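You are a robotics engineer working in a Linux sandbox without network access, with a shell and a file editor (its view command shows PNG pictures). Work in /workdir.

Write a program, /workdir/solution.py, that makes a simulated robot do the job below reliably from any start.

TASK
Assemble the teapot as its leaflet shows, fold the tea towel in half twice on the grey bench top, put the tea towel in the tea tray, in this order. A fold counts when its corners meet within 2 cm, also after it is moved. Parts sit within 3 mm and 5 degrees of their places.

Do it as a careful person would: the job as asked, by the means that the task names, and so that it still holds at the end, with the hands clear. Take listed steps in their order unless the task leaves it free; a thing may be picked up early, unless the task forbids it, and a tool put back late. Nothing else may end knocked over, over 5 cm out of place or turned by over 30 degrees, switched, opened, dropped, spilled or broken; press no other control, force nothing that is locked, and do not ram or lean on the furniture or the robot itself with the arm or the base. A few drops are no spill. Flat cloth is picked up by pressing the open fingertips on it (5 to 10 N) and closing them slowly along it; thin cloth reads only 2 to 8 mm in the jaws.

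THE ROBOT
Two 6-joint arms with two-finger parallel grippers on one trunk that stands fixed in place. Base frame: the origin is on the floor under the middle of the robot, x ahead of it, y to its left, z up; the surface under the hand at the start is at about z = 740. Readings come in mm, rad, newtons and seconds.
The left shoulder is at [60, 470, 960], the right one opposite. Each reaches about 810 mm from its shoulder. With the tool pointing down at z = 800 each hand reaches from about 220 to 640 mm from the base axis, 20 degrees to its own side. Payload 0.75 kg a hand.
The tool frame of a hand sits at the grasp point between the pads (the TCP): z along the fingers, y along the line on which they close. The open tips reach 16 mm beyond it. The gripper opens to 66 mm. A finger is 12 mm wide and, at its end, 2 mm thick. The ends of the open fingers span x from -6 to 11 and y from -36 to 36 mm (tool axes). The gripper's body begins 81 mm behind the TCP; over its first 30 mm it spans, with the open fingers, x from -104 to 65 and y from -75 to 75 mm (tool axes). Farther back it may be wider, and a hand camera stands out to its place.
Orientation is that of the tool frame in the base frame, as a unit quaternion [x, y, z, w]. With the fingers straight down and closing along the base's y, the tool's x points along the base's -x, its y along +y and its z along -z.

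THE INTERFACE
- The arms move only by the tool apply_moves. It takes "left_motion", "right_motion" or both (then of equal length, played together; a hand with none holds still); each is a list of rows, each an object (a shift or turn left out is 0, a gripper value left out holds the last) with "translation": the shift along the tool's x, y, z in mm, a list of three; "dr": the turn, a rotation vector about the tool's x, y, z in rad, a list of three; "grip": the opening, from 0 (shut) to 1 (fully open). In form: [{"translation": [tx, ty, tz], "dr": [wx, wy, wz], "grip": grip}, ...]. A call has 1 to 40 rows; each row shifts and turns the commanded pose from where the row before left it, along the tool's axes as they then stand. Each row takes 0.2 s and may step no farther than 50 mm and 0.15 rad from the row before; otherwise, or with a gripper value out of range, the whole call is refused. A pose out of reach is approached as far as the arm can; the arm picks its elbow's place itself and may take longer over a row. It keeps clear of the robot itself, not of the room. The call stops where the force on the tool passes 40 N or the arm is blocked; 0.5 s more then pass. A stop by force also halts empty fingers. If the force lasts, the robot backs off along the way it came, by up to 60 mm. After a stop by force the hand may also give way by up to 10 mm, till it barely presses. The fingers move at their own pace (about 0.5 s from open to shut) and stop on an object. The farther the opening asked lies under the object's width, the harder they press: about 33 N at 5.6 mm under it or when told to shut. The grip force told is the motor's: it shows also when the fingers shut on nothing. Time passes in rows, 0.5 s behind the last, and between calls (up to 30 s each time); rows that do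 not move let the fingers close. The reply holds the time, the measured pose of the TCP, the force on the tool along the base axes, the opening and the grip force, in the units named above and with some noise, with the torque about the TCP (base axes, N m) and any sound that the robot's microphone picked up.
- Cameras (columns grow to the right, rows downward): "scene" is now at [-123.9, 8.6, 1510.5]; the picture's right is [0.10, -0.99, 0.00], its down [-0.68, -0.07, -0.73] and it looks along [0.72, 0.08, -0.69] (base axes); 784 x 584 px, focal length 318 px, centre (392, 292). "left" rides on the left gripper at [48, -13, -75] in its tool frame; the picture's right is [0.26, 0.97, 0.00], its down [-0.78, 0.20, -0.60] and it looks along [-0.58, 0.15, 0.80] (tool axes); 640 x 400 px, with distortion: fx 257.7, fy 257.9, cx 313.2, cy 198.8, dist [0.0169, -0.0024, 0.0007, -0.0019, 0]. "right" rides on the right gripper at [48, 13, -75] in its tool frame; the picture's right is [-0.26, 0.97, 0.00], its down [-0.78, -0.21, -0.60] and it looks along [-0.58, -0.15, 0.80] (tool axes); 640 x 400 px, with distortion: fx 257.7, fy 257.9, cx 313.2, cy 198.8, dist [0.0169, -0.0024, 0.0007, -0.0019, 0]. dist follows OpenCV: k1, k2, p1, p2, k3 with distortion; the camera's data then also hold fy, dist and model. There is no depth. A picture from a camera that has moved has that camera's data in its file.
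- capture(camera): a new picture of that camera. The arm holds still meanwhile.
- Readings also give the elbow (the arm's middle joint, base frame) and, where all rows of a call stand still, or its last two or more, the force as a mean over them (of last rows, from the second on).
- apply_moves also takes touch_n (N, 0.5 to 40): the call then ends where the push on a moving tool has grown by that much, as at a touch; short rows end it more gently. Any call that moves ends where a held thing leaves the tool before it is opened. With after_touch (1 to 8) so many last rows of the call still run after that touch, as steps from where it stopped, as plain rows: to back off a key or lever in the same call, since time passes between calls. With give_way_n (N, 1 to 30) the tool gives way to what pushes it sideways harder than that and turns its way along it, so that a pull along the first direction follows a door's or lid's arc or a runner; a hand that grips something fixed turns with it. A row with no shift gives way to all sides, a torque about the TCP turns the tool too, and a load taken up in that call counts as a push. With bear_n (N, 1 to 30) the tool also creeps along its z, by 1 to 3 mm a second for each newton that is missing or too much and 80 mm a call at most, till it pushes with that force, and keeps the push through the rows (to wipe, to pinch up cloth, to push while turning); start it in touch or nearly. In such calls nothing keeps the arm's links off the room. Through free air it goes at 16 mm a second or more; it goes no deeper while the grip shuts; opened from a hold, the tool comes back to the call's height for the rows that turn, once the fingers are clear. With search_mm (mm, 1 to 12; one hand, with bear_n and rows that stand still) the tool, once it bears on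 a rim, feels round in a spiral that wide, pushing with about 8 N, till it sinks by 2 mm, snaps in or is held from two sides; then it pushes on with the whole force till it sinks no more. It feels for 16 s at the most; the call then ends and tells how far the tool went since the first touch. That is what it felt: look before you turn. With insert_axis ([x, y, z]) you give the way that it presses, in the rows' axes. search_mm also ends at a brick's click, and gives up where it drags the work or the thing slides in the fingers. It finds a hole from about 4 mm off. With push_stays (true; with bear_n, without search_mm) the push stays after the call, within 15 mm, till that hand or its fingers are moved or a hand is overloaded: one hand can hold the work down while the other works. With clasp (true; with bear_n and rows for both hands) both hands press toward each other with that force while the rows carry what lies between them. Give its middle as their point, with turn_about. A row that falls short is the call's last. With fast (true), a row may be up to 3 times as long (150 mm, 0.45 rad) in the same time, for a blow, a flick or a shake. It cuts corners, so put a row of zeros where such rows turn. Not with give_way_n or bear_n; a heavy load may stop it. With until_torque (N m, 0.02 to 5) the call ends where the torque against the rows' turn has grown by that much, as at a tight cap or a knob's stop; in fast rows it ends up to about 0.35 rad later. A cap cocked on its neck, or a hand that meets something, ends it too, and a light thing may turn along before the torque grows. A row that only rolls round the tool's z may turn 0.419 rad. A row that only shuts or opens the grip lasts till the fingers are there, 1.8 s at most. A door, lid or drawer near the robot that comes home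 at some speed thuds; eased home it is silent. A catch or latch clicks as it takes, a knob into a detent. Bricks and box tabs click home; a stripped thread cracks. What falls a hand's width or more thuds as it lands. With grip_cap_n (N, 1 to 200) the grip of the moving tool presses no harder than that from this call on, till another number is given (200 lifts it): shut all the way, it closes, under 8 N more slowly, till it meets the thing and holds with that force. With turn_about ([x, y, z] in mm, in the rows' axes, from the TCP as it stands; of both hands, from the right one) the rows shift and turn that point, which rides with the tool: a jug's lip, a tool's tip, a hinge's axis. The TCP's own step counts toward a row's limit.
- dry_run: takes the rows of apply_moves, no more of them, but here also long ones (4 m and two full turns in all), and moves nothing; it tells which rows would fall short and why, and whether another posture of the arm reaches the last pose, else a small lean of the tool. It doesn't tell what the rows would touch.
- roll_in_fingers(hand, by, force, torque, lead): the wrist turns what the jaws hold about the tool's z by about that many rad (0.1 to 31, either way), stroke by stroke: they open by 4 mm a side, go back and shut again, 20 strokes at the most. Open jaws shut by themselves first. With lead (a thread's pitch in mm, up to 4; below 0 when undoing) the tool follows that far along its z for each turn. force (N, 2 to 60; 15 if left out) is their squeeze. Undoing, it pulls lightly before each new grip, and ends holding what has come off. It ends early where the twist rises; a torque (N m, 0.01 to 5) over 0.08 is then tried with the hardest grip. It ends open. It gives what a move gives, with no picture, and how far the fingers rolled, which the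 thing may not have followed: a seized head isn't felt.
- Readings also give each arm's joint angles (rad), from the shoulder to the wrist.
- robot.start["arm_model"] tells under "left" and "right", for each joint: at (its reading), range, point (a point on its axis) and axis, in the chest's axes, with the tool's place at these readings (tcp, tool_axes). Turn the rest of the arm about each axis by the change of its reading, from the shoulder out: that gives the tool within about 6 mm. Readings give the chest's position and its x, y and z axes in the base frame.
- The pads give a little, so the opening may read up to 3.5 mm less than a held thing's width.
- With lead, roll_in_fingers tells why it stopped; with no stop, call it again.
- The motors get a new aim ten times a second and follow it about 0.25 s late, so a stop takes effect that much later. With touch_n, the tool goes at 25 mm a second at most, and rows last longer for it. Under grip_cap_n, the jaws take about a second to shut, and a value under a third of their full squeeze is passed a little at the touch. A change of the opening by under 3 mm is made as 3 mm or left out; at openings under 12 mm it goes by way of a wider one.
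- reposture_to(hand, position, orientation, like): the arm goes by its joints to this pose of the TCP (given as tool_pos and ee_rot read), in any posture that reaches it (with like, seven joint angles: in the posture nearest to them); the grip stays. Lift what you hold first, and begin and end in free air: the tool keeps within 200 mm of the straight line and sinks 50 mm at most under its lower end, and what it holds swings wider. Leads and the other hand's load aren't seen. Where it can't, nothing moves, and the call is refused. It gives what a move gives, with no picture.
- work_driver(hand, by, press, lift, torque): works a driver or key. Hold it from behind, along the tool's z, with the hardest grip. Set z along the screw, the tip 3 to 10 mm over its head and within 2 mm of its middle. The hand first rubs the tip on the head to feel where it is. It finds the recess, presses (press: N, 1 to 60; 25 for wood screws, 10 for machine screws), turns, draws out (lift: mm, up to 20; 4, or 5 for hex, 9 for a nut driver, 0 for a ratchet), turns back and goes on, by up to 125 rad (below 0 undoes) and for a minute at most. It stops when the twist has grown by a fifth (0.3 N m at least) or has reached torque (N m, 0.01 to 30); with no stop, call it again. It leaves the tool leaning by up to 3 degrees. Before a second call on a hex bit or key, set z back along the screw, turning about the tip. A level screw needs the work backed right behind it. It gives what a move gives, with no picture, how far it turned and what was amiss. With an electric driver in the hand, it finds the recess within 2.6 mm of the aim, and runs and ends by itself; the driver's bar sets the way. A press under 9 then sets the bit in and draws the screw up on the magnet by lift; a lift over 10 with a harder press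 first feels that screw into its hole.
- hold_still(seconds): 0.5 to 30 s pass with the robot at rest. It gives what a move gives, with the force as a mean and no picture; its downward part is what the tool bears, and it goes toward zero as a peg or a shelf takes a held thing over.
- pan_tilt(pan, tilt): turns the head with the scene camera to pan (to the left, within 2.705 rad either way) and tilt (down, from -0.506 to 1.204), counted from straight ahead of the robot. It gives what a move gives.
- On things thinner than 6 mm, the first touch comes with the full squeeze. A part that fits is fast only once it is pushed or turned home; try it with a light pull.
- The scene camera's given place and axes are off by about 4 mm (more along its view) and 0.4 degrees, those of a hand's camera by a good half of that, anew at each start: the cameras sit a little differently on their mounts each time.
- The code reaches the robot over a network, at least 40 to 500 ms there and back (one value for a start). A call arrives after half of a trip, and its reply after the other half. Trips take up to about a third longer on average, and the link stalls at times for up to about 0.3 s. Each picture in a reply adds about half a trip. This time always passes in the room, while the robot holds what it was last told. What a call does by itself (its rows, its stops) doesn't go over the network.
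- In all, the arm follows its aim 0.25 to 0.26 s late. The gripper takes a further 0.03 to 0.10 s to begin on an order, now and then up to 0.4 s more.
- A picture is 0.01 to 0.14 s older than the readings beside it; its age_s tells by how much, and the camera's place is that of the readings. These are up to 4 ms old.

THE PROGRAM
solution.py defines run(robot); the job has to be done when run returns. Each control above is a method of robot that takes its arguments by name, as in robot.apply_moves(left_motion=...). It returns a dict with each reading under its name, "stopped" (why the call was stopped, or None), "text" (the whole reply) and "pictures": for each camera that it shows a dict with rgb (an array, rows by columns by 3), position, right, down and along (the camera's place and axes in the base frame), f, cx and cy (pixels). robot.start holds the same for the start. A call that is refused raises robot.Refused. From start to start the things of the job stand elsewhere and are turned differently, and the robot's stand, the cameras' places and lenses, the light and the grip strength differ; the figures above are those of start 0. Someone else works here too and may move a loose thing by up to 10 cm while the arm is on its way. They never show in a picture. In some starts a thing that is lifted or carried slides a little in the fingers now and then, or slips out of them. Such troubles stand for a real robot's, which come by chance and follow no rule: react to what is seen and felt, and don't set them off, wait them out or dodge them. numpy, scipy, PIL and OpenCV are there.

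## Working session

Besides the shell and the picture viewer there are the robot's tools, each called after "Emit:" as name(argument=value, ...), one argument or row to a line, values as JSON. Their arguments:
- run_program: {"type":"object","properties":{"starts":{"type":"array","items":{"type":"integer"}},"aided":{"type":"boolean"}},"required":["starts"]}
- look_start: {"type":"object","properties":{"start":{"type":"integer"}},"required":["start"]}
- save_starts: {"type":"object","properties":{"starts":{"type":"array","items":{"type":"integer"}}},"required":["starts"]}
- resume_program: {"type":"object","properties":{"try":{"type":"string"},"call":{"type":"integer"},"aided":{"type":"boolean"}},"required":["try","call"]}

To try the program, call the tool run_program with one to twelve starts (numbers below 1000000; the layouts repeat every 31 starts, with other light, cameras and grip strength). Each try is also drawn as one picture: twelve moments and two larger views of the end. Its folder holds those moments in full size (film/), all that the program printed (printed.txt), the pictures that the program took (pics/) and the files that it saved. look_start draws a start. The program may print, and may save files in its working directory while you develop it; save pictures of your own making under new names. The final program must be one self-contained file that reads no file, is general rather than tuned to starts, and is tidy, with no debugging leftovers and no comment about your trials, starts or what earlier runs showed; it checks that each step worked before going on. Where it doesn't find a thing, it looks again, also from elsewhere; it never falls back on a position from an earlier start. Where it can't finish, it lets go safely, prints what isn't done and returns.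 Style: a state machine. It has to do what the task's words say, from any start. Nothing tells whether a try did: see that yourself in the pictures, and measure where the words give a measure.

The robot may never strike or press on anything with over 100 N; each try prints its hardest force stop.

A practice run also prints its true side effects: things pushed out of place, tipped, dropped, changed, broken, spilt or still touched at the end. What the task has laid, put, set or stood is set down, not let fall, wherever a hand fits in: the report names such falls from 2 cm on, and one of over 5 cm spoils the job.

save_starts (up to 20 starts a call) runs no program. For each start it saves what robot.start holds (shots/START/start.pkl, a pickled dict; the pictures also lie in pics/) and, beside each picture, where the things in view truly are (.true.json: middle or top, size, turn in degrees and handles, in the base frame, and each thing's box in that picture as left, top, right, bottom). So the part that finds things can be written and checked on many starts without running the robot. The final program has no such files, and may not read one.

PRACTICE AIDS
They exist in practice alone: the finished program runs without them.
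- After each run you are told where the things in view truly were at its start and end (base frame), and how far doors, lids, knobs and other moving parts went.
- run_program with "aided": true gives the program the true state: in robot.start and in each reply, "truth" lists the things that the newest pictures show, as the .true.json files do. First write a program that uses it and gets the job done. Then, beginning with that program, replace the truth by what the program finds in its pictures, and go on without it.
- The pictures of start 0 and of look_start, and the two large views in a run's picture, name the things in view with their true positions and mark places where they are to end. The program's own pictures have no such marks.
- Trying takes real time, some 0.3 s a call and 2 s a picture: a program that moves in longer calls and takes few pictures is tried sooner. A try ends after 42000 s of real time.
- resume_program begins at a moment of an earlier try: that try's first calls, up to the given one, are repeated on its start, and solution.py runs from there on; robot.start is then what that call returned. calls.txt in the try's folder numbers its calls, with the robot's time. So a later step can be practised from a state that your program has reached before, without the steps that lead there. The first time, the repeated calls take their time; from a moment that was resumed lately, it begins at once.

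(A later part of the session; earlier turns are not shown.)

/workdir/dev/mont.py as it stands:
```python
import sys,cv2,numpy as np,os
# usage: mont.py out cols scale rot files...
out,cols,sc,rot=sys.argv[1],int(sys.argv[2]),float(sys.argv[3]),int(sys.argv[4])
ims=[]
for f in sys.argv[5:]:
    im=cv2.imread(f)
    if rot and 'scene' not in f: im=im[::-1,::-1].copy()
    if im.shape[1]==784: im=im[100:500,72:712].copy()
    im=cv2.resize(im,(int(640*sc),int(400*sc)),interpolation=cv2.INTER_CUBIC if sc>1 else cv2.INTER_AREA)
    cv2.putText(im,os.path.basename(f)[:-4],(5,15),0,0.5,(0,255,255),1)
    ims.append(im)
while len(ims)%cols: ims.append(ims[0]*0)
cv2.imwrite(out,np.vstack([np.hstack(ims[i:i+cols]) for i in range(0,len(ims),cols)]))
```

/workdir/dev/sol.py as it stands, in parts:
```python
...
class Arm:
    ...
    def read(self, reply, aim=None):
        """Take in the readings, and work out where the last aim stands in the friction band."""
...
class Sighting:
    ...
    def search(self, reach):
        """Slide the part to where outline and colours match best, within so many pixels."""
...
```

```bash
cd /workdir && cat src/00_head.py src/10_arm.py src/70_worker.py src/80_cloth.py
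```

```text
"""Assemble the teapot, fold the tea towel twice and lay it in the tea tray.

Lengths are in mm and angles in rad, in the robot's base frame unless said otherwise.
"""
from collections import namedtuple
from itertools import product, takewhile

import cv2
import numpy as np
from scipy.optimize import least_squares
from scipy.spatial import cKDTree
from scipy.spatial.transform import Rotation

DEG = np.pi / 180
BENCH = 740.0
UP = np.array([0.0, 0.0, 1.0])


class StepFailed(Exception):
    """A step did not come out as it should."""


def rot(vector):
    return Rotation.from_rotvec(vector).as_matrix()


def rot_y(angle):
    c, s = np.cos(angle), np.sin(angle)
    return np.array([[c, 0, s], [0, 1, 0], [-s, 0, c]])


def rot_z(angle):
    c, s = np.cos(angle), np.sin(angle)
    return np.array([[c, -s, 0], [s, c, 0], [0, 0, 1]])


def rotvec(matrix):
    return Rotation.from_matrix(matrix).as_rotvec()


def length(vector):
    return np.linalg.norm(vector, axis=-1)


def unit(vector):
    return vector / (length(vector)[..., None] + 1e-12)


def at_height(point, z):
    return np.array([point[0], point[1], z], float)


def bearing(vector):
    return np.arctan2(vector[1], vector[0])


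def direction(angle):
    return np.array([np.cos(angle), np.sin(angle), 0.0])


def wrap(angle, period=2 * np.pi):
    return (angle + period / 2) % period - period / 2
# ---------------------------------------------------------------- arms

UPPER_ARM, FOREARM, HAND = 305.85, 300.0, 199.7
MAX_OPENING = 66.0
FINGERTIP = np.array([3.5, 0.0, 16.0])
TOOL_DOWN = np.diag([-1.0, 1.0, -1.0])
CAMERA_MOUNT = {"left": ([47.72, -12.53, -76.33], [-0.5437, -0.4186, 1.2640]),
                "right": ([48.93, 12.48, -74.88], [-0.4482, -0.5821, 1.7588])}


class Arm:
    """Kinematics, calibration and friction state of one arm. A pose is (point, axes)."""

    def __init__(self, side):
        self.side = side
        self.sign = 1 if side == "left" else -1
        self.shoulder = self.given_shoulder = np.array([60.0, 470.0 * self.sign, 960.0])
        self.stand = np.eye(3)      # how the arm is tilted on its shoulder
        self.mount = (np.array(CAMERA_MOUNT[side][0]), rot(CAMERA_MOUNT[side][1]))
        self.joints = np.zeros(6)   # as the motors read them
        self.offset = np.zeros(6)   # true angle minus reading
        self.slack = np.zeros(6)    # where each aim stands in its friction band, -1 to 1
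        self.opening = MAX_OPENING
        self.force = self.moment = np.zeros(3)

    def chain(self, q):
        """Elbow, wrist, TCP and tool axes at the joint angles q."""
        upper = self.stand @ rot_z(q[0]) @ rot_y(q[1])
        fore = upper @ rot_y(q[2])
        axes = fore @ rot_z(q[3]) @ rot_y(q[4]) @ rot_z(q[5])
        elbow = self.shoulder + UPPER_ARM * upper[:, 2]
        wrist = elbow + FOREARM * fore[:, 2]
        return elbow, wrist, wrist + HAND * axes[:, 2], axes

    def forward(self, q):
        return self.chain(q)[2:]

    def inverse(self, pose):
        return self.angles((pose[0] - self.shoulder) @ self.stand, self.stand.T @ pose[1])

    @staticmethod
    def angles(point, axes):
        """The joint angles for a pose given in the shoulder's frame."""
        wrist = point - HAND * axes[:, 2]
        cosine = (wrist @ wrist - UPPER_ARM ** 2 - FOREARM ** 2) / (2 * UPPER_ARM * FOREARM)
        elbow = np.arccos(np.clip(cosine, -1, 1))
        waist = bearing(wrist)
        shoulder = (np.arctan2(length(wrist[:2]), wrist[2])
                    - np.arctan2(FOREARM * np.sin(elbow), UPPER_ARM + FOREARM * np.cos(elbow)))
        rest = (rot_z(waist) @ rot_y(shoulder + elbow)).T @ axes
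        twist = wrap(np.arctan2(rest[1, 2], rest[0, 2]), np.pi)
        rest = rot_z(-twist) @ rest
        return np.array([waist, shoulder, elbow, twist,
                         np.arctan2(rest[0, 2], rest[2, 2]), np.arctan2(rest[1, 0], rest[1, 1])])

    def reaches(self, pose):
        """Whether the pose keeps clear of the joints' ends and of a straight elbow or wrist."""
        q = self.inverse(pose) / DEG
        return q[1] < 77 and 28 < q[2] < 158 and length((pose[0] - self.shoulder)[:2]) > 165 and abs(q[3]) < 75 and 12 < q[4] < 115 and abs(q[5]) < 166

    @property
    def pose(self):
        return self.forward(self.joints + self.offset)

    def facing(self, point, lean=0.0, roll=0.0):
        """Tool axes pointing down at a point, leaning away from the shoulder."""
        return rot_z(bearing(point - self.shoulder)) @ rot_y(-lean) @ rot_z(roll) @ TOOL_DOWN

    @staticmethod
    def friction(q):
        """Sag under gravity and half the width of the friction band, for each joint."""
        fore, hand = np.sin(q[1] + q[2]), np.sin(q[1] + q[2] + q[4])
        load = np.sin(q[1]) + 0.76 * fore + 0.19 * hand
        sag = np.array([0, 14.2 * load, 9.2 * fore, 0, 5.2 * hand, 0])
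        band = np.array([2.2, 4.3 + 6.6 * abs(load), 5.5, 2.1, 2.6, 2.1])
        return sag / 1000, band / 1000

    def aim(self, q, slack):
        sag, band = self.friction(q)
        return q - sag + slack * band

    def aims(self, path):
        """Joint aims that take the tool along the path, beginning with the present aim."""
        q, slack = self.joints, self.slack
        aims = [self.aim(q, slack)]
        for index, pose in enumerate(path):
            goal = self.inverse(pose) - self.offset
            ahead = np.clip(slack + (goal - q) / 0.0005, -1, 1)
            if index == 0:
                aims.append(self.aim(q, slack + 0.8 * (ahead - slack)))
            q, slack = goal, ahead
            aims.append(self.aim(q, slack))
        return np.array(aims)

    def read(self, reply, aim=None):
        """Take in the readings, and work out where the last aim stands in the friction band."""
        side = self.side
        axes = Rotation.from_quat(reply[side + "_ee_rot"]).as_matrix()
        self.joints = self.angles(reply[side + "_tool_pos"] - self.given_shoulder, axes)
        self.opening = reply[side + "_gripper_width"]
        self.force = np.array(reply[side + "_ft_force"])
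        self.moment = np.array(reply[side + "_moment"])
        if aim is not None:
            sag, band = self.friction(self.joints)
            self.slack = np.clip((aim - self.joints + sag) / band, -1, 1)

    def line(self, goal, step=30.0, start=None, count=None):
        """Poses along a straight line; the hand turns the way that its wrist allows."""
        point, axes = start = start or self.pose
        change = self.inverse(goal) - self.inverse(start)
        yaw = rotvec(goal[1] @ axes.T)[2]
        yaw += 2 * np.pi * np.round((change[0] - change[5] - yaw) / (2 * np.pi))
        rest = rotvec(rot_z(-yaw) @ goal[1] @ axes.T)
        turn = abs(yaw) + length(rest)
        count = count or int(np.ceil(max(length(goal[0] - point) / step, turn / min(0.12, step / 150), 1)))
        return [(point + (goal[0] - point) * t, rot_z(yaw * t) @ rot(rest * t) @ axes)
                for t in np.arange(1, count + 1) / count]


def tips_of(pose):
    return pose[0] + pose[1] @ FINGERTIP


def tips_at(point, axes):
    return point - axes @ FINGERTIP, axes


def raised(pose, height):
    return pose[0] + height * UP, pose[1]


def in_step(ways):
    """Each arm's poses, regrouped as goals that hold one pose for every arm."""
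    return [dict(zip(ways, poses)) for poses in zip(*ways.values())]


def rows_between(poses):
    return [{"translation": (a[1].T @ (b[0] - a[0])).tolist(), "dr": rotvec(a[1].T @ b[1]).tolist()}
            for a, b in zip(poses, poses[1:])]


class Rig:
    """The robot's motions, in true poses."""

    def __init__(self, robot):
        self.robot = robot
        self.left, self.right = self.arms = Arm("left"), Arm("right")
        for arm in self.arms:
            arm.read(robot.start)

    def play(self, rows, aims=None, **options):
        """One call of apply_moves. Returns whether it ended at a touch that was asked for."""
        reply = self.robot.apply_moves(**{arm.side + "_motion": rows[arm] for arm in rows}, **options)
        dbg_reply(reply, rows, options)  #DBG
        stopped = reply["stopped"]
        for arm in self.arms:
            arm.read(reply, (aims or {}).get(arm))
            if stopped and arm in rows:
                arm.read(reply, arm.joints)
        if stopped and "as much as was asked" not in stopped:
            raise StepFailed(stopped)
        return bool(stopped)

    def follow(self, paths, rest=2, **options):
        """Move the arms together along paths of equal length, then let them come to rest."""
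        aims = {arm: arm.aims(path) for arm, path in paths.items()}
        parts = 1
        for arm in aims:
            rows = rows_between([arm.forward(q) for q in aims[arm]])
            parts = np.maximum(parts, [max(length(np.array(row["translation"])) / 46,
                                           length(np.array(row["dr"])) / 0.14) for row in rows])
        rows = {}
        for arm, coarse in aims.items():
            fine = [coarse[0]]
            for a, b, n in zip(coarse, coarse[1:], np.ceil(parts).astype(int)):
                fine += [a + (b - a) * (k + 1) / n for k in range(n)]
            aims[arm] = fine[1:] + fine[-1:] * rest
            rows[arm] = rows_between([arm.forward(q) for q in fine]) + [{}] * rest
        for first in range(0, len(rows[arm]), 40):
            batch = slice(first, first + 40)
            if self.play({arm: rows[arm][batch] for arm in rows},
                         {arm: aims[arm][batch][-1] for arm in rows}, **options):
                return True
        return False

    def move(self, arm, *poses, step=30.0, **options):
        """Move one arm in straight lines through the poses."""
        path = [arm.pose]
        for pose in poses:
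            path += arm.line(pose, step, path[-1])
        return self.follow({arm: path[1:]}, **options)

    def together(self, *goals, step=30.0):
        """Move the arms in step through the goals, each of which holds a pose for every arm."""
        paths = {arm: [arm.pose] for arm in goals[0]}
        for goal in goals:
            count = max(len(arm.line(goal[arm], step, path[-1])) for arm, path in paths.items())
            for arm, path in paths.items():
                path += arm.line(goal[arm], start=path[-1], count=count)
        self.follow({arm: path[1:] for arm, path in paths.items()})

    def shift(self, arm, by, **options):
        point, axes = arm.pose
        return self.move(arm, (point + by, axes), **options)

    def settle(self, arm, pose, tolerance=1.0, step=15.0):
        """Move to the pose and correct until the readings agree with it."""
        for _ in range(5):
            if length(arm.pose[0] - pose[0]) < tolerance:
                break
            self.move(arm, pose, step=step)

    def press(self, arms, force):
        """Sink in short steps until each hand pushes down with this force; the arms are stiffer close in."""
        for _ in range(14):
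            steps = {arm: -UP * max(length((arm.pose[0] - arm.shoulder)[:2]) / 280, 1.2)
                     for arm in arms if arm.force[2] < force}
            if not steps:
                return
            self.play({arm: [{"translation": (step @ arm.pose[1]).tolist()}, {}, {}] for arm, step in steps.items()})
        raise StepFailed("the fingers found nothing to press on")

    def stroke(self, shifts, openings):
        """Shift each hand evenly while its jaws go through these openings."""
        self.play({arm: [{"translation": (shift @ arm.pose[1] / len(openings)).tolist(), "grip": opening / MAX_OPENING}
                         for opening in openings] + [{}, {}] for arm, shift in shifts.items()})

    def grip(self, arms, *openings, **options):
        """Take the jaws through these openings, in mm."""
        rows = [{"grip": float(np.clip(opening / MAX_OPENING, 0, 1))} for opening in openings] + [{}]
        self.play({arm: rows for arm in arms}, **options)
# ---------------------------------------------------------------- looking and getting about

class Worker(Rig):
    """The robot with its cameras and what it knows of the bench."""

    def __init__(self, robot):
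        super().__init__(robot)
        self.bench = Bench()
        self.scene_error = np.zeros(6)

    def picture(self, camera):
        return self.robot.capture(camera=camera)["pictures"][camera]

    def hand_view(self, arm):
        return dbg_view(self.picture(arm.side), arm)  #DBG
        return View(self.picture(arm.side), arm)

    def scene_view(self):
        view = View(self.picture("scene"))
        view.correct(self.scene_error)
        return view

    def turn_head(self, attempt):
        self.robot.pan_tilt(pan=(0.05, 0.35, -0.15)[attempt % 3], tilt=0.88)

    def travel(self, arm, goal, part=None, load=None, step=35.0):
        others = [hand_points(other.pose, other.opening) for other in self.arms if other is not arm]
        self.follow({arm: route(arm, goal, np.concatenate([self.bench.obstacles(part), *others]), load, step)})

    def park(self, *arms):
        """Take the hands up and aside, out of the scene camera's way."""
        ways = {}
        for arm in arms:
            point = np.array([230, 660 * arm.sign, 1060.0])
            if length(arm.pose[0] - point) > 30:
                lift = np.clip(1000 - arm.pose[0][2], 0, 120)
                back = 0.25 * at_height(arm.shoulder - arm.pose[0], 0) * (length(arm.shoulder - arm.pose[0]) > 450)
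                high = at_height(arm.pose[0] + back, max(arm.pose[0][2], 1030))
                ways[arm] = raised(arm.pose, lift), (high, arm.facing(high)), (point, arm.facing(point))
        if ways:
            self.together(*in_step(ways), step=40)

    def survey_pictures(self, arm, targets, swing):
        """Pictures of each target from two sides, with the joint angles at which they were taken."""
        shots = []
        for index, target in enumerate(targets):
            for side, least in ((1, 25), (-1, 50))[::(-1) ** index]:
                heading = bearing(target - arm.shoulder) + side * swing
                for slant in range(least, 70, 5):
                    axes = tool_axes(heading, min(slant - 25, 25) * DEG)
                    eye = at_height(target, 1010) - direction(heading) * (1010 - target[2]) * np.tan(slant * DEG)
                    pose = eye - axes @ arm.mount[0], axes
                    clear_of_arm = length((eye - arm.shoulder)[:2]) > 165
                    if clear_of_arm and arm.reaches(pose) and room(arm, pose, MAX_OPENING, self.bench.obstacles()) > 40:
                        self.travel(arm, pose)
                        shots.append((self.picture(arm.side), arm.joints))
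                        break
        self.park(arm)
        return shots

    def feel_bench(self, arm):
        """Touch down lightly at spots far apart; returns the joint angles and the height at each."""
        obstacles = self.bench.obstacles()
        poses = [tips_at(spot, arm.facing(spot)) for spot in self.bench.open_spots(60)]
        poses = [pose for pose in poses if arm.reaches(raised(pose, 60)) and arm.reaches(pose)
                 and room(arm, pose, MAX_OPENING, obstacles) > 20]
        touches, visited = [], [arm.shoulder * [1, 2, 1]]
        for _ in range(min(4, len(poses))):
            pose = max(poses, key=lambda pose: length(pose[0] - visited).min())
            self.travel(arm, raised(pose, 30))
            self.move(arm, raised(pose, 5), step=5)
            self.press([arm], 8)
            dbg("touch", arm.side, tips_of(pose), tips_of(arm.pose) - tips_of(pose), arm.force)  #DBG
            touches.append((arm, arm.joints, tips_of(pose)[2]))
            visited.append(pose[0])
            self.move(arm, raised(pose, 30), step=10)
        self.park(arm)
        return touches

    def survey(self, attempt):
        """Find everything, and calibrate both arms on the parts."""
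        self.grip(self.arms, MAX_OPENING)
        self.park(*self.arms)
        self.turn_head(attempt)
        bench, scene = self.bench, self.scene_view()
        found = [scan(scene, part) for part in PARTS]
        bench.read_flat_things(scene)
        missing = [s.part.name for s in found if s.merit < GOOD_MATCH]
        missing += [name for name in ("towel", "tray", "leaflet") if getattr(bench, name) is None]
        if missing:
            raise StepFailed("not found: " + ", ".join(missing))
        bench.feet = {s.part: s.foot for s in found}
        bench.handle = handle_bearing(scene, bench.feet[TEAPOT])
        views = []
        for arm in self.arms:
            targets = sorted(bench.feet.values(), key=lambda foot: length(foot - arm.shoulder))[:3 + attempt]
            shots = self.survey_pictures(arm, targets, (35 - 20 * attempt) * DEG)
            if len(shots) < 3:
                raise StepFailed(f"too few places for the {arm.side} hand to look from")
            calibrate_mount(arm, [picture for picture, _ in shots])
            views += [View(picture, arm, joints) for picture, joints in shots]
        calibration = Calibration(self.arms, scene, found)
        calibration.add_views(views)
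        for arm in self.arms:
            calibration.touches += self.feel_bench(arm)
        calibration.adjust()
        dbg("cal", [(a.offset / DEG, a.shoulder - a.given_shoulder, rotvec(a.stand) / DEG) for a in self.arms], np.array([tips_of(a.forward(q + a.offset))[2] - z for a, q, z in calibration.touches]))  #DBG
        bench.feet, self.scene_error = calibration.feet, scene.error
        bench.read_flat_things(scene)
        dbg("handle", bench.handle / DEG - 360, [(p.name, f[:2]) for p, f in bench.feet.items()])  #DBG


# ---------------------------------------------------------------- seeing the towel

FLAT, STRIP, PACKET = (402.0, 282.0), (402.0, 134.0), (196.0, 136.0)


class Cloth(namedtuple("Cloth", "middle angle size")):
    """The towel as a rectangle. Seen along its angle, the first crease is its left side, the second its near end."""

    @property
    def along(self):
        return direction(self.angle)

    @property
    def across(self):
        return direction(self.angle + np.pi / 2)

    def point(self, along, across, height=0.0):
        return self.middle + along * self.along + across * self.across + height * UP

    def corner(self, along, across):
        return self.point(along * self.size[0] / 2, across * self.size[1] / 2)

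    def shifted(self, by):
        return self._replace(middle=self.middle + at_height(by, 0))

    def is_near(self, other, distance, angle):
        return length(self.middle - other.middle) < distance and abs(wrap(self.angle - other.angle)) < angle

    def clearance(self, points):
        """The distance to the nearest of the points; below zero where one lies under the cloth."""
        beyond = abs((points - self.middle) @ rot_z(self.angle))[:, :2] - np.array(self.size) / 2
        return (length(np.maximum(beyond, 0)) + np.minimum(beyond.max(1), 0)).min()


def redness(view, points):
    """How much the towel's red shows at a grid of points, from -1 to 1, and 0 where they are hidden."""
    shade = cv2.remap(view.colour[..., 1] - view.colour[..., 2], view.project(points).astype(np.float32), None,
                      cv2.INTER_LINEAR)
    return (np.clip(shade / 0.25 - 1, -1, 1) * view.shows(points)).astype(np.float32)


def towel_outline(view):
    """Points round the largest patch of the towel's colour on the bench."""
    grid = np.mgrid[200:900:2, -680:680:2, BENCH + 4:BENCH + 5][..., 0].transpose(1, 2, 0)
    red = cv2.morphologyEx((redness(view, grid) > 0.2).astype(np.uint8), cv2.MORPH_OPEN, np.ones((3, 3)))
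    outlines = cv2.findContours(cv2.morphologyEx(red, cv2.MORPH_CLOSE, np.ones((27, 27))), cv2.RETR_EXTERNAL,
                                cv2.CHAIN_APPROX_NONE)[0]
    if not outlines:
        raise StepFailed("the tea towel is not to be seen")
    columns, rows = max(outlines, key=cv2.contourArea)[:, 0].T
    return grid[rows, columns]


def recognise(outline, angle):
    """The towel in the shape that its outline has, facing the nearer way to this angle."""
    points = outline[:, :2].astype(np.float32)
    middle, sides, turn = cv2.minAreaRect(points)
    turn = (turn + 90 * (sides[0] < sides[1])) * DEG
    filled = cv2.contourArea(points) / (np.prod(sides) + 1)
    dbg("SEE", np.array(middle), turn / DEG, np.array(sides), filled)  #DBG
    for size in (FLAT, STRIP, PACKET):
        cloth = Cloth(at_height(middle, BENCH + CLOTH), angle + wrap(turn - angle, np.pi), size)
        excess = np.sort(sides)[::-1] - size
        if size == FLAT and points[:, 0].min() < SIGHT_LINE[0, 0]:
            hidden = np.clip(6 - excess[1], 0, 60)
            cloth, excess = cloth.shifted(-hidden / 2 * cloth.across), excess + [0, hidden]
        if filled > 0.8 and excess.min() > -25 and excess.max() < 45:
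            return cloth
    raise StepFailed("the tea towel does not lie smooth")


def find_corner(view, cloth, along, across, reach=30, height=1.0, least=0.55):
    """The cloth moved so that this corner of it lies where the picture shows it."""
    deep, wide, margin = 20, 45, 12
    wedge = np.pad(np.ones((deep, wide), np.float32), (margin, 0), constant_values=-1)
    steps = np.mgrid[-reach - margin:reach + deep, -reach - margin:reach + wide].transpose(1, 2, 0) + 0.5
    inward = np.array([-along * cloth.along, -across * cloth.across])
    red = redness(view, cloth.corner(along, across) + height * UP + steps @ inward)
    _, merit, _, spot = cv2.minMaxLoc(cv2.matchTemplate(red, wedge, cv2.TM_CCORR) / wedge.size)
    best = cloth.shifted((np.array(spot[::-1]) - reach) @ inward)
    dbg_corner(merit, best, cloth, along, across)  #DBG
    if merit < least:
        raise StepFailed("a corner of the tea towel is not where it was")
    return best
```

```bash
cd /workdir; cat dev/mk.sh dev/lg.sh dev/tw.py dev/dbg.py dev/rep.py build.py
```

```text
# mk.sh "python settings" [states]
(cat dev/guard.py; echo "$1") > /tmp/main.py; shift; python build.py dev /tmp/main.py "$@"
python solution.py
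# lg.sh dir start-pattern end-pattern [exclude]
awk "/$2/{p=1} p&&/$3/{exit} p" runs/$1/log.txt | egrep -v "likeliest|\] (towel|tray|leaflet) |${4:-zzzz}" | sed 's/array//g; s/np.float64//g; s/{}//; s/ open [0-9.]* d01.*d13 [0-9]*//; s/  */ /g; s/741\. //; s/[(),]//g; s/^\[\([0-9]*\) [0-9]*\]/\1/; s/\([0-9][0-9][0-9]\)\.[0-9]*/\1/g' | cut -c1-${W:-190}
import sys,re,glob,numpy as np
# towel gaps by stage, in the frame of the packet (along, across) relative to corner 1
for d in sys.argv[1:]:
    L=open(d+'/log.txt').read().split('\n');out=[];ang=None
    for l in L:
        m=re.search(r'fold place \S+ \[.*?\] \[.*?\] (\S+)',l)
        if m: ang=np.radians(float(m[1]))
        m=re.match(r'\[(\d+) \d+\] (\w+) .*?TRUE (\[\[.*?\]\]) top (\S+)',l)
        if m:
            c=np.array(eval(m[3]),float);D=np.linalg.norm(c[:,None]-c,axis=2)
            if D.max()<70:
                s=f'{m[2]}:{D.max():.0f}'
                if m[2] in('down','free'):
                    R=np.array([[np.cos(ang),-np.sin(ang)],[np.sin(ang),np.cos(ang)]]);s+=str(((c[[0,2,3],:2]-c[1,:2])@R).round().astype(int).tolist()).replace(' ','')
                out.append(s)
            elif D[0,1]<60 and m[2] in('see','scooped','top'): out.append(f'{m[2]}:{D[0,1]:.0f}/{D[2,3]:.0f}')
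        if ' home ' in l and ang is not None: h=[round(float(x)) for x in re.findall(r'\((\S+?)\)',l)];out.append(str(h) if max(h)>10 else '')
        if 'FAILED' in l and ang is not None: out.append('FAIL')
    print(d[5:],*out)
import pickle, time
np.set_printoptions(precision=1, suppress=True, linewidth=220)
_LOG = []
_ST = {"t": 0.0, "n": 0, "truth": {}, "dump": []}


def dbg(*a):
    line = f"[{_ST['n']} {_ST['t']:.0f}] " + " ".join(f"{x:.2f}" if isinstance(x, (float, np.floating)) else str(x) for x in a)
    with open("log.txt", "a") as f:
        f.write(line + "\n")


def dbg_reply(r, rows, options):
    x = [l for l in r["text"].split("\n") if not l.startswith(("t:", "left_", "right_", "chest", "head")) and "joints allow" not in l and "as much as was asked" not in l]
    if x:
        dbg("TEXT", x)


def truth(name):
    return _ST["truth"].get(name)


def dbg_true(name):
    name = name if isinstance(name, str) else name.name.split()[-1]
    t = truth(name)
    if t is None:
        return ""
    if "own_corners" in t:
        c = np.array(t["own_corners"])
        d = lambda i, j: round(float(np.linalg.norm(c[i] - c[j])))
        return f"TRUE {c.astype(int).tolist()} top {t['top_z']} sides {length(np.array(t['corners']) - np.roll(t['corners'], 1, 0)).astype(int)} open {t['lies_open']} d01 {d(0,1)} d23 {d(2,3)} d03 {d(0,3)} d12 {d(1,2)} d02 {d(0,2)} d13 {d(1,3)} " + str({k: v for k, v in t.items() if k not in ('name', 'corners', 'own_corners', 'top_z', 'lies_open', 'centre')})
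    return f"TRUE {t.get('centre', t.get('top'))} z {t.get('foot_top_z')} tilt {t.get('tilt')}"


class Spy:
    def __init__(self, robot):
        self._r = robot
        self.start = robot.start
        self.Refused = robot.Refused
        self._note(robot.start)

    def _note(self, r):
        if r.get("t") is not None:
            _ST["t"] = r["t"]
        for t in r.get("truth") or []:
            _ST["truth"][t["name"].split()[-1] if t["name"] != "tea tray" else "teatray"] = t

    def __getattr__(self, name):
        def call(**k):
            r = getattr(self._r, name)(**k)
            _ST["n"] += 1
            self._note(r)
            return r
        return call


def dbg_view(pic, arm):
    import sys
    with open("views.pkl", "ab") as f:
        pickle.dump(dict(n=_ST["n"], tag=sys._getframe(2).f_code.co_name, pic=pic, side=arm.side, q=arm.joints, w=arm.opening, offset=arm.offset, shoulder=arm.shoulder, stand=arm.stand, mount=arm.mount, truth=dict(_ST["truth"])), f)
    return View(pic, arm)


def dbg_state(w):
    b = w.bench
    s = dict(arms=[dict(vars(a)) for a in w.arms], scene=w.scene_error, feet={p.name: f for p, f in b.feet.items()}, rest={k: v for k, v in vars(b).items() if k != "feet"})
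    pickle.dump(s, open(f"state{_ST['n']}.pkl", "wb"))


def dbg_restore(w):
    import base64
    S = pickle.loads(base64.b64decode(STATES))
    s = min(S, key=lambda s: sum(length(a.joints - d["joints"]) for a, d in zip(w.arms, s["arms"])) + abs(s.get("t", _ST["t"]) - _ST["t"]) / 100)
    for a, d in zip(w.arms, s["arms"]):
        vars(a).update({k: d[k] for k in ("offset", "shoulder", "stand", "mount", "slack") if k in d})
    if "scene" in s:
        w.scene_error = s["scene"]
        w.bench.feet = {p: s["feet"][p.name] for p in PARTS}
        vars(w.bench).update(s["rest"])
    return s


def dbg_job(j, state):
    w = j.worker; b = w.bench
    if state.__name__ in ("survey", "check_part", "hand_over", "seat_part"): return
    s = dict(arms=[dict(vars(a)) for a in w.arms], scene=w.scene_error, feet={p.name: f for p, f in b.feet.items()}, rest={k: v for k, v in vars(b).items() if k != "feet"},
             state=state.__name__, built=len(j.assembly.built), towel=j.towel and tuple(j.towel), goal=j.goal and tuple(j.goal), to_do=j.to_do, t=_ST["t"])
    pickle.dump(s, open(f"state{_ST['n']}.pkl", "wb"))


def dbg_run(robot):
    j = Job(Spy(robot))
    if robot.start["t"] > 5:
        s = dbg_restore(j.worker); j.assembly.built = PARTS[:s.get("built", 7)]; j.to_do = s.get("to_do", j.to_do[1:])
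        j.towel, j.goal = [s.get(k) and Cloth(*s[k]) for k in ("towel", "goal")]
        j.on_failure = j.let_go_of_towel if len(j.assembly.built) == 7 else j.look_for_parts
        j.survey = getattr(j, globals().get("BEGIN") or s.get("state", "look_at_towel"))
    if globals().get("END"):
        r = j.reached
        def reached(n):
            r(n)
            if n <= END: raise KeyboardInterrupt
        j.reached = reached
    try:
        j.run()
    except KeyboardInterrupt:
        pass


def dbg_corner(merit, best, cloth, along, across):
    t = truth("towel"); k = best.corner(along, across); near = ""
    if t:
        c = np.array(t["own_corners"]); near = ((c - k) @ rot_z(best.angle))[length(c - k) < 45].round(1).tolist()
    dbg("corner", along, across, merit, k, "moved", (k - cloth.corner(along, across))[:2], (best.angle - cloth.angle) / DEG, "true-seen", near)


def dbg_snap(w, cams, name):
    from PIL import Image
    for cam in cams.split():
        im = w.picture(cam)["rgb"]
        Image.fromarray(im if cam == "scene" else im[::-1, ::-1]).save(f"s{_ST['n']:03d}_{cam}_{name}.png")
    dbg(name, dbg_true("towel"), [(tips_of(a.pose), a.opening) for a in w.arms if a.pose[0][2] < 1020])
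def rep(f,*pairs):
    f='/workdir/'+(f if '/' in f else __import__('glob').glob(f'/workdir/src/{f}*')[0][9:]);s=open(f).read()
    for a,b in zip(pairs[::2],pairs[1::2]):
        if '...' in a and a not in s:
            x,y=a.split('...');assert s.count(x)==1,(x,s.count(x));i=s.index(x);j=s.index(y,i+len(x)) if y else len(s);s=s[:i]+b+s[j:]
        else:
            assert s.count(a)==1,(a,s.count(a));s=s.replace(a,b)
    open(f,'w').write(s)
import sys,glob
# build.py final | dev [main file]
mode=sys.argv[1];out=[]
files=sorted(glob.glob('src/*.py'))
for f in files:
    s=open(f).read()
    if mode=='final': s=''.join(l for l in s.splitlines(True) if '#DBG' not in l)
    out.append(s.rstrip('\n')+'\n')
    if mode!='final' and f.endswith('00_head.py'): out.append(open('dev/dbg.py').read())
if len(sys.argv)>3:
    import pickle,base64
    out.append('STATES=%r\n'%base64.b64encode(pickle.dumps([pickle.load(open(f,'rb')) for f in sys.argv[3:]])))
if len(sys.argv)>2: out.append(open(sys.argv[2]).read())
open('dev/sol.py' if mode=='lib' else 'solution.py','w').write('\n\n'.join(out))
```

```bash
cd /workdir && ls runs/052_start42 | head -80 && W=260 sh dev/lg.sh 052_start42 fold_again zzzzz
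```

```text
calls.txt
film
film.png
log.txt
pics
printed.txt
s013_scene_see.png
s027_scene_see.png
s043_right_tent.png
s045_right_under.png
s049_left_scooped.png
s050_right_scooped.png
s052_scene_top.png
s053_left_top.png
s054_right_top.png
s057_right_near.png
s060_right_near.png
s063_right_near.png
s065_left_down.png
s066_right_down.png
s069_right_free.png
s073_scene_see.png
solution.py
state0.pkl
state10.pkl
state13.pkl
state24.pkl
state27.pkl
state70.pkl
views.pkl
27 STATE fold_again
31 corner -1 1 0.91 [406 153 ] moved [2.2 2.3] 0.00 true-seen []
37 pressed [[ 2.7 -0.7 -0.2] [-3.3 2.3 7.4]]
39 shut [2.5] TRUE [[711 -147 743] [704 -140 741] [354 45 741] [357 41 746]] top 758 sides [386 115 405 138] 
42 corner -1 -1 0.66 [335 41.5 ] moved [-13.2 9.5] 0.00 true-seen [[1.8 -0.8 0.0] [6.2 -3.1 2.0]]
43 tent TRUE [[704 -137 743] [698 -130 741] [337 40 741] [340 36 743]] top 824 sides [386 131 407 138] [[399 113 806] 2.5 [353 59.  794] 43.8]
45 under TRUE [[704 -137 743] [698 -130 741] [339 38 742] [341 32 746]] top 824 sides [386 131 404 138] [[399 113 806] 2.5 [386 52.  757] 43.8]
48 shut [2.5] TRUE [[700 -137 743] [694 -130 741] [346 47 769] [353 40 773]] top 793 sides [375 109 399 137] 
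50 scooped TRUE [[700 -137 743] [694 -130 741] [346 47 769] [353 40 773]] top 793 sides [375 109 399 137] [[417 133 774] 2.5 [378 65.5 761] 2.5]
50 fold place 17.29 [560 1.2 ] [370 90. 741] -25.00 0.00 22.14 22.67
50 close 14.71 obst 37.47 []
54 top TRUE [[448 -9 743] [444 -1 741] [210 88 948] [221 85 942]] top 973 sides [352 132 320 138] [[256 191 959] 2.5 [220 121 931] 2.5]
56 corner 1 -1 0.93 [448 -9.4 ] moved [18.2 3.6] 0.00 true-seen [[-0.5 0.2 2.0] [-7.5 5.8 0.0]]
57 near TRUE [[448 -9 743] [444 -1 741] [323 35 880] [337 32 874]] top 896 sides [191 142 220 139] [[365 138 881] 2.5 [336 67.6 863] 2.5]
59 corner 1 -1 0.93 [448 -9.4 ] moved [0. 0.] 0.00 true-seen [[-0.5 0.3 2.0] [-7.2 6.1 0.0]]
60 near TRUE [[448 -9 743] [444 -1 741] [374 15 839] [383 11 832]] top 863 sides [191 141 206 139] [[417 122 848] 2.5 [387 46.7 822] 2.5]
62 corner 1 -1 0.91 [448 -8.5 ] moved [0.4 0.9] 0.00 true-seen [[0.5 -0.4 2.0] [-7.2 5.1 0.0]]
63 near TRUE [[449 -9 743] [444 -1 741] [410 0 793] [419 -2 784]] top 821 sides [183 141 206 138] [[448 112 807 ] 2.5 [418 35.3 780] 2.5]
66 down TRUE [[467 8 753] [463 15 741] [433 -2 754] [438 -1 750]] top 774 sides [176 142 178 152] [[471 104 760] 2.5 [435  35.8 749] 2.7]
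67 close 53.10 obst 13.91 ['right' 8 [ 37.8 81.2 24.9 44.3 68.4 -52.6]]
69 free TRUE [[494 -7 743] [487 -2 741] [467 -16 761] [469 -16 759]] top 767 sides [178 140 207 138] [[490  133 788] 13.8 [461 17.4 749] 13.8]
70 STATE look_at_towel
73 see TRUE [[491 -11 742] [485 -5 741] [467 -21 743] [469 -22 741]] top 764 sides [179 141 191 156] []
73 SEE [426 87. ] 153 [161 210] 0.85
73 home [-116 -35.08156781092291 -158 -239]
```

```bash
cd /workdir && python dev/tw.py runs/048* runs/050* runs/051* runs/052*; cat src/60_grasp.py; sed -n 1,80p src/50_bench.py
```

```text
048_start25 scooped:7/8 top:6/12 down:39[[5,-4],[-23,-10],[-16,-12]] open:32 free:16[[4,-5],[-7,-12],[-5,-16]] packet:16 slid:15 slid:15 shut:17 towing:24 towed:25 end:23
050_start31
050_start35 see:8/9 see:7/10 scooped:9/7 top:7/8 near:58 near:31 down:28[[7,-2],[-13,-10],[-10,-14]] free:29[[7,-2],[-1,24],[1,22]] see:29  see:28  shut:29 towing:35 towed:31 see:31 [13, 14, 29, 11]
050_start36 see:10/12 see:9/13 see:9/13 scooped:8/13 top:8/14 near:54 near:38 down:37[[2,-6],[-14,-15],[-5,-14]] free:23[[6,-5],[4,-21],[5,-20]] see:23  see:20  shut:17 towing:10 towed:14 see:14 [2, 14, 43, 15]
050_start37 see:7/9 see:7/10 scooped:7/5 top:7/9 near:57 near:42 down:42[[8,-1],[-25,-14],[-27,-17]] free:33[[6,0],[-8,-15],[1,-13]] see:21  see:19  shut:14 towing:15 towed:15 see:16 [3, 4, 39, 20]
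050_start40 see:8/39 see:8/39 FAIL see:8/37 scooped:8/32 top:8/29 near:57 near:40 down:34[[6,-5],[-10,-7],[-4,-6]] free:24[[7,-5],[2,-14],[11,-15]] see:24  see:24  shut:22 towing:21 towed:18 see:18 [12, 22, 36, 12]
050_start42 see:10/9 see:9/8 see:9/9 see:9/8 FAIL see:8/9 FAIL see:8/11 FAIL see:9/11 FAIL see:8/12 FAIL see:8/12 FAIL
050_start44 see:9/5 see:8/5 scooped:8/8 top:7/12 near:54 near:50 down:51[[6,-5],[-40,-23],[-28,-22]] free:27[[5,-6],[-9,-26],[2,-27]] see:27  see:25  shut:22 towing:24 towed:26 see:26 [20, 11, 34, 34]
050_start58 see:8/7 see:9/7 scooped:7/8 top:9/7 near:54 near:50 down:52[[7,-3],[-30,-22],[-24,-23]] free:37[[7,-3],[-7,-17],[-3,-22]] see:37  see:31  shut:31 towing:29 towed:28 see:28 [21, 29, 37, 22]
051_start42 see:9/12 see:10/12 see:9/14 scooped:9/28 top:9/182 see:9/76  see:8/68  FAIL see:9/67  see:5/70 [12, 28, 32, 0]
052_start42 see:10/9 see:10/8 scooped:9/11 top:9/13 near:64 down:37[[7,-5],[-20,-28],[-16,-25]] free:34[[8,-2],[-12,-21],[-10,-20]] see:26 
# ---------------------------------------------------------------- holding the parts

# tips: height of the fingertips' lower corners on the part; aside: their distance from its axis; width: what they close on;
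# gap: their opening beforehand; squeeze in N; seat: height of its foot in the finished teapot;
# depth: how far it sinks into its seat; socket: the part that takes it.
Fit = namedtuple("Fit", "tips aside width gap squeeze seat depth socket")
FITS = {DISH: Fit(2.0, 0, 48.0, 64, 25, 6.0, 5, BASE),
        TEALIGHT: Fit(4.0, 0, 38.0, 54, 20, 10.0, 9, DISH),
        RING: Fit(27.0, 47.3, 3.4, 26, 25, 6.0, 7, BASE),
        TEAPOT: Fit(81.0, 0, 57.8, 66, 200, 45.0, 6, RING),
        STRAINER: Fit(53.0, 0, 58.0, 66, 20, 82.0, 55, TEAPOT),
        LID: Fit(16.0, 0, 17.4, 40, 20, 141.0, 8, STRAINER)}
LEANS = np.arange(0, 51, 5) * DEG


def grasp_pose(arm, part, foot, axes):
    fit = FITS[part]
    return tips_at(foot + (fit.tips + 6 * abs(axes[2, 0])) * UP + arm.sign * fit.aside * axes[:, 1], axes)


def vantage(pose):
    """The pose from which the hand's camera sees well what the hand would hold at the given pose."""
    point, axes = pose
    return point - 50 * axes[:, 2] + 20 * unit(at_height(axes[:, 0], 0)), axes


def best_hold(arm, part, foot, lean, obstacles, headings=None, favourite=None):
    """The handiest tool axes for a part at a place, with their cost; that is infinite if none will do."""
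    straight = bearing(foot - arm.shoulder) if favourite is None else favourite
    best = np.inf, None
    for heading in straight + np.arange(-135, 136, 15) * DEG if headings is None else headings:
        pose = grasp_pose(arm, part, foot, tool_axes(heading, lean))
        poses = pose, vantage(pose), raised(pose, FITS[part].depth + 20)
        if all(map(arm.reaches, poses)):
            gap = min(room(arm, each, FITS[part].gap, obstacles) for each in poses[:2])
            cost = (lean + 0.2 * abs(wrap(heading - straight))) / DEG + 3 * max(20 - gap, 0)
            if gap > 4 and cost < best[0]:
                best = cost, pose[1]
    return best
# ---------------------------------------------------------------- what stands on the bench

RED, WOOD = (-0.21, 0.77, 0.09), (-0.31, 0.34, 0.33)
TOWEL_SIZE = np.array([282.0, 402.0])
CLOTH = 1.0
TRAY_FLOOR = BENCH + 6
SQUARE = np.array([[-1, -1, 1], [1, -1, 1], [1, 1, 1], [-1, 1, 1]])
TOWEL_SHAPE = SQUARE * [*TOWEL_SIZE / 2, 2]
TRAY_SHAPE = SQUARE * [132, 101, 14]
LEAFLET_SHAPE = np.array([[0, -210, 0], [125, -210, 265], [125, 210, 265], [0, 210, 0]])
# The teapot's handle and spout: distance from its axis toward the handle, and height.
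HANDLE = np.array([(68, 68), (80, 70), (93, 62), (95, 45), (90, 30), (75, 24)])
SPOUT = np.array([(-73, 32), (-81, 50), (-88, 68), (-95, 81)])
# Boxes round the hand, each from its lowest to its highest corner; for a finger, y counts outward from its pad.
FINGER_BOXES = np.array([[(-7, 0, 0), (12, 9, 16)], [(-14, 0, -20), (17, 18, 0)], [(-23, 0, -45), (22, 35, -20)],
                         [(-30, 0, -81), (22, 40, -45)]])
BODY_BOXES = np.array([[(-27, -75, -105), (24, 75, -81)], [(-104, -26, -135), (-30, 26, -95)],
                       [(24, -28, -95), (65, 28, -70)], [(-38, -38, -225), (38, 38, -105)]])
FOREARM_RADIUS = 45
DECK = np.mgrid[172:173, -700:701:25, BENCH:870:30].reshape(3, -1).T
# Nearer than this line the robot's deck hides the bench from the scene camera.
SIGHT_LINE = np.mgrid[232:233, -700:701:20, BENCH:BENCH + 1].reshape(3, -1).T


def likeness(view, colour):
    return np.exp(-(((view.colour - colour) / [0.6, 0.22, 0.16]) ** 2).sum(2))


def along_sides(corners, count):
    shares = ((np.arange(count) + 0.5) / count)[:, None, None]
    return (corners + (np.roll(corners, -1, 0) - corners) * shares).reshape(-1, 3)


def inset(corners, point):
    """How far a point lies inside a convex outline whose corners run anticlockwise."""
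    inward = np.cross(UP, unit(np.roll(corners, -1, 0) - corners))
    return ((point - corners) * inward).sum(1).min()


def fit_rectangle(view, image, shape, nearest, most_turned):
    """Where on the bench the shape has the image high inside and low outside: corners and contrast."""
    rim = along_sides(shape, 10)
    inward = np.tile(unit(np.roll(shape, 1, 0) - shape), (10, 1))
    trials = np.mgrid[nearest:830:30, -720:721:30, -most_turned:most_turned + 1:10].reshape(3, -1).T
    for margin in (30, 12, 6, 4):
        turns = np.array([rot_z(yaw * DEG).T for yaw in trials[:, 2]])
        places = (trials * [1, 1, 0] + BENCH * UP)[:, None]
        inner, outer = [view.sample(image, view.project(places + (rim + inward * side) @ turns))
                        for side in (margin, -margin)]
        contrast = (inner - outer).mean(1)
        best = contrast.argmax()
        trials = trials[best] + np.mgrid[-4:5, -4:5, -4:5].reshape(3, -1).T * [1, 1, 0.3] * margin / 4
    return places[best] + shape @ turns[best], contrast[best]


def handle_bearing(view, foot):
    angles = np.arange(0, 360, 2) * DEG
    match = 0
    for line, colour in ((HANDLE, GREEN), (SPOUT, CREAM)):
        points = np.array([foot + line[:, :1] * direction(angle) + line[:, 1:] * UP for angle in angles])
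        beside = ~TEAPOT.hides(points.reshape(-1, 3) - foot + 150 * unit(points.reshape(-1, 3) - view.eye),
                               view.eye - foot).reshape(len(angles), -1)
        match += ((view.sample(likeness(view, colour), view.project(points)) - 0.3) * beside).sum(1)
    return angles[(match + np.roll(match, 1) + np.roll(match, -1)).argmax()]


def surface(part, handle=0.0):
    """Points all over a part, in its own frame."""
    circle = np.array([direction(angle) for angle in np.arange(0, 360, 20) * DEG])
    points = [r * circle + z * UP for r, z in part.section[:part.section[:, 1].argmax() + 1]] + [[part.height * UP]]
    if part is TEAPOT:
        points += [[(r + 7 * np.sign(r)) * direction(handle) + (z + 7) * UP for r, z in (*HANDLE, *SPOUT)]]
    return np.concatenate(points)


class Bench:
    """Where things were last seen, and how much room they leave."""

    def __init__(self):
        self.feet = {}
```

```bash
cd /workdir && cat > dev/tw2.py <<'E'
import sys,re,glob,numpy as np
# fold 2 in the packet's frame, relative to the tail corner at the first look
for d in sys.argv[1:]:
    L=open(d+'/log.txt').read().split('\n');ang=None;o=None
    print(d[5:])
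    for l in L:
        m=re.search(r'fold place \S+ \[.*?\] (\[.*?\]) (\S+)',l)
        if m: ang=np.radians(float(m[2]));pl=m[1]+m[2]
        m=re.match(r'\[(\d+) \d+\] (near|down|open|free|see|low) .*?TRUE (\[\[.*?\]\]) top (\S+)',l)
        if m and (m[2]!='see' or o is not None):
            c=np.array(eval(m[3]),float)
            if o is None: o=np.r_[(c[0,:2]+c[1,:2])/2,740];print('   ',pl)
            R=np.array([[np.cos(ang),-np.sin(ang),0],[np.sin(ang),np.cos(ang),0],[0,0,1]])
            f=lambda p:str(((p-o)@R).round().astype(int).tolist()).replace(' ','')
            t=[np.array(eval(x)) for x in re.findall(r'array\((\[.*?\])\)',l)]
            D=np.linalg.norm(c[:,None]-c,axis=2).max()
            print('   ',m[2],'tail',f(c[:2].mean(0)),'top',f(c[2:].mean(0)),'tips',*[f(x) for x in t],'max %.0f'%D)
            if m[2]=='see': o=None
E
python dev/tw2.py runs/050_start3[567] runs/050_start4[04] runs/050_start58 runs/052*; grep -n "def tool_axes" -A8 src/*.py
```

```text
050_start35
    [390. -70. 741.]-25.00
    near tail [0,0,2] top [-104,-20,108] tips [-112,101,110] [-109,19,104] max 154
    near tail [0,0,2] top [-32,-10,38] tips [-48,110,37] [-38,28,29] max 58
    near tail [-1,0,2] top [-15,-7,24] tips [-34,114,24] [-27,31,18] max 31
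    down tail [-3,2,4] top [-18,-9,21] tips [-38,112,19] [-28,29,14] max 28
    free tail [12,-13,2] top [8,11,8] tips [-34,188,42] [16,11,32] max 29
    see tail [12,-13,2] top [8,11,8] tips max 29
050_start36
    [390. -10. 741.]-35.00
    near tail [0,0,2] top [-103,-24,116] tips [-107,98,111] [-106,10,103] max 163
    near tail [-2,0,2] top [-25,-10,39] tips [-53,107,36] [-41,20,28] max 54
    near tail [-2,2,2] top [-16,-7,28] tips [-40,110,22] [-30,24,16] max 38
    down tail [-2,8,8] top [-13,-4,26] tips [-34,114,18] [-27,27,14] max 37
    free tail [8,-1,2] top [9,-19,6] tips [-38,183,48] [6,17,29] max 23
    see tail [8,-1,2] top [9,-19,6] tips max 23
050_start37
    [390.   0. 741.]-35.00
    near tail [0,0,2] top [-114,-29,110] tips [-113,92,108] [-112,8,102] max 166
    near tail [4,0,2] top [-33,-13,36] tips [-55,106,37] [-43,23,28] max 57
    near tail [15,3,2] top [-17,-9,22] tips [-39,109,21] [-27,26,13] max 42
    down tail [29,10,2] top [-2,-5,20] tips [-27,114,18] [-14,30,12] max 42
    free tail [50,4,2] top [43,-10,27] tips [-33,201,46] [28,21,30] max 33
    see tail [50,4,2] top [50,-15,2] tips max 21
050_start40
    [390.   0. 741.]-40.00
    near tail [0,0,2] top [-100,7,120] tips [-104,124,110] [-102,37,104] max 164
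    near tail [0,0,2] top [-26,-7,45] tips [-50,108,34] [-41,21,28] max 57
    near tail [3,5,4] top [-8,3,39] tips [-38,118,20] [-25,25,14] max 40
    down tail [7,11,8] top [-3,7,36] tips [-11,126,16] [-16,32,12] max 34
    free tail [11,7,2] top [14,-5,12] tips [-20,187,44] [8,22,31] max 24
    see tail [11,7,2] top [15,-5,12] tips max 24
050_start44
    [410.   0. 741.]-35.00
    near tail [0,0,2] top [-124,-27,105] tips [-114,94,110] [-116,14,105] max 165
    near tail [1,1,2] top [-35,-16,30] tips [-48,107,35] [-45,27,30] max 54
    near tail [9,6,2] top [-28,-12,22] tips [-38,107,21] [-34,27,15] max 50
    down tail [20,13,2] top [-17,-6,22] tips [-26,113,17] [-24,32,14] max 51
    free tail [37,9,2] top [31,-14,3] tips [-35,215,42] [23,18,31] max 27
    see tail [37,9,2] top [31,-14,3] tips max 27
050_start58
    [390.   0. 741.]-35.00
    near tail [0,0,2] top [-104,-25,118] tips [-113,98,107] [-111,16,106] max 160
    near tail [1,1,2] top [-25,-17,40] tips [-52,103,34] [-43,21,29] max 54
    near tail [8,0,2] top [-18,-15,32] tips [-46,103,19] [-33,22,15] max 50
    down tail [19,5,2] top [-11,-16,32] tips [-33,103,18] [-23,22,12] max 52
    free tail [39,-6,2] top [30,-24,30] tips [-32,195,46] [21,12,28] max 37
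    see tail [39,-6,2] top [29,-24,30] tips max 37
052_start42
    [370.  90. 741.]-25.00
    near tail [0,0,2] top [-121,-14,137] tips [-133,96,142] [-130,20,124] max 191
    near tail [0,0,2] top [-69,-12,96] tips [-80,104,109] [-75,22,82] max 124
    near tail [0,0,2] top [-30,-10,48] tips [-48,108,67] [-42,25,40] max 64
    down tail [10,23,7] top [-11,-1,12] tips [-23,110,20] [-27,32,10] max 37
    free tail [40,19,2] top [25,-1,20] tips [-19,144,48] [5,27,10] max 34
    see tail [39,15,2] top [27,-6,2] tips max 26
src/50_bench.py:146:def tool_axes(heading, lean, slant=0.0):
src/50_bench.py-147-    """The fingers point down, leaning toward the heading and slanting to its right, and close across it."""
src/50_bench.py-148-    return rot_z(heading) @ rot_y(-lean) @ TOOL_DOWN @ rot([slant, 0, 0])
src/50_bench.py-149-
src/50_bench.py-150-
src/50_bench.py-151-def route(arm, goal, obstacles, load=None, step=30.0):
src/50_bench.py-152-    """A path to the goal that rises only as far as needed. load: points of a held thing, in the tool frame."""
src/50_bench.py-153-    near = cKDTree(obstacles)
src/50_bench.py-154-
```

```bash
cd /workdir && python dev/mont.py /tmp/m.png 2 1.0 0 runs/052_start42/s063* runs/052_start42/s065* runs/052_start42/s066* runs/052_start42/s069*
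```

```text
(no output)
```

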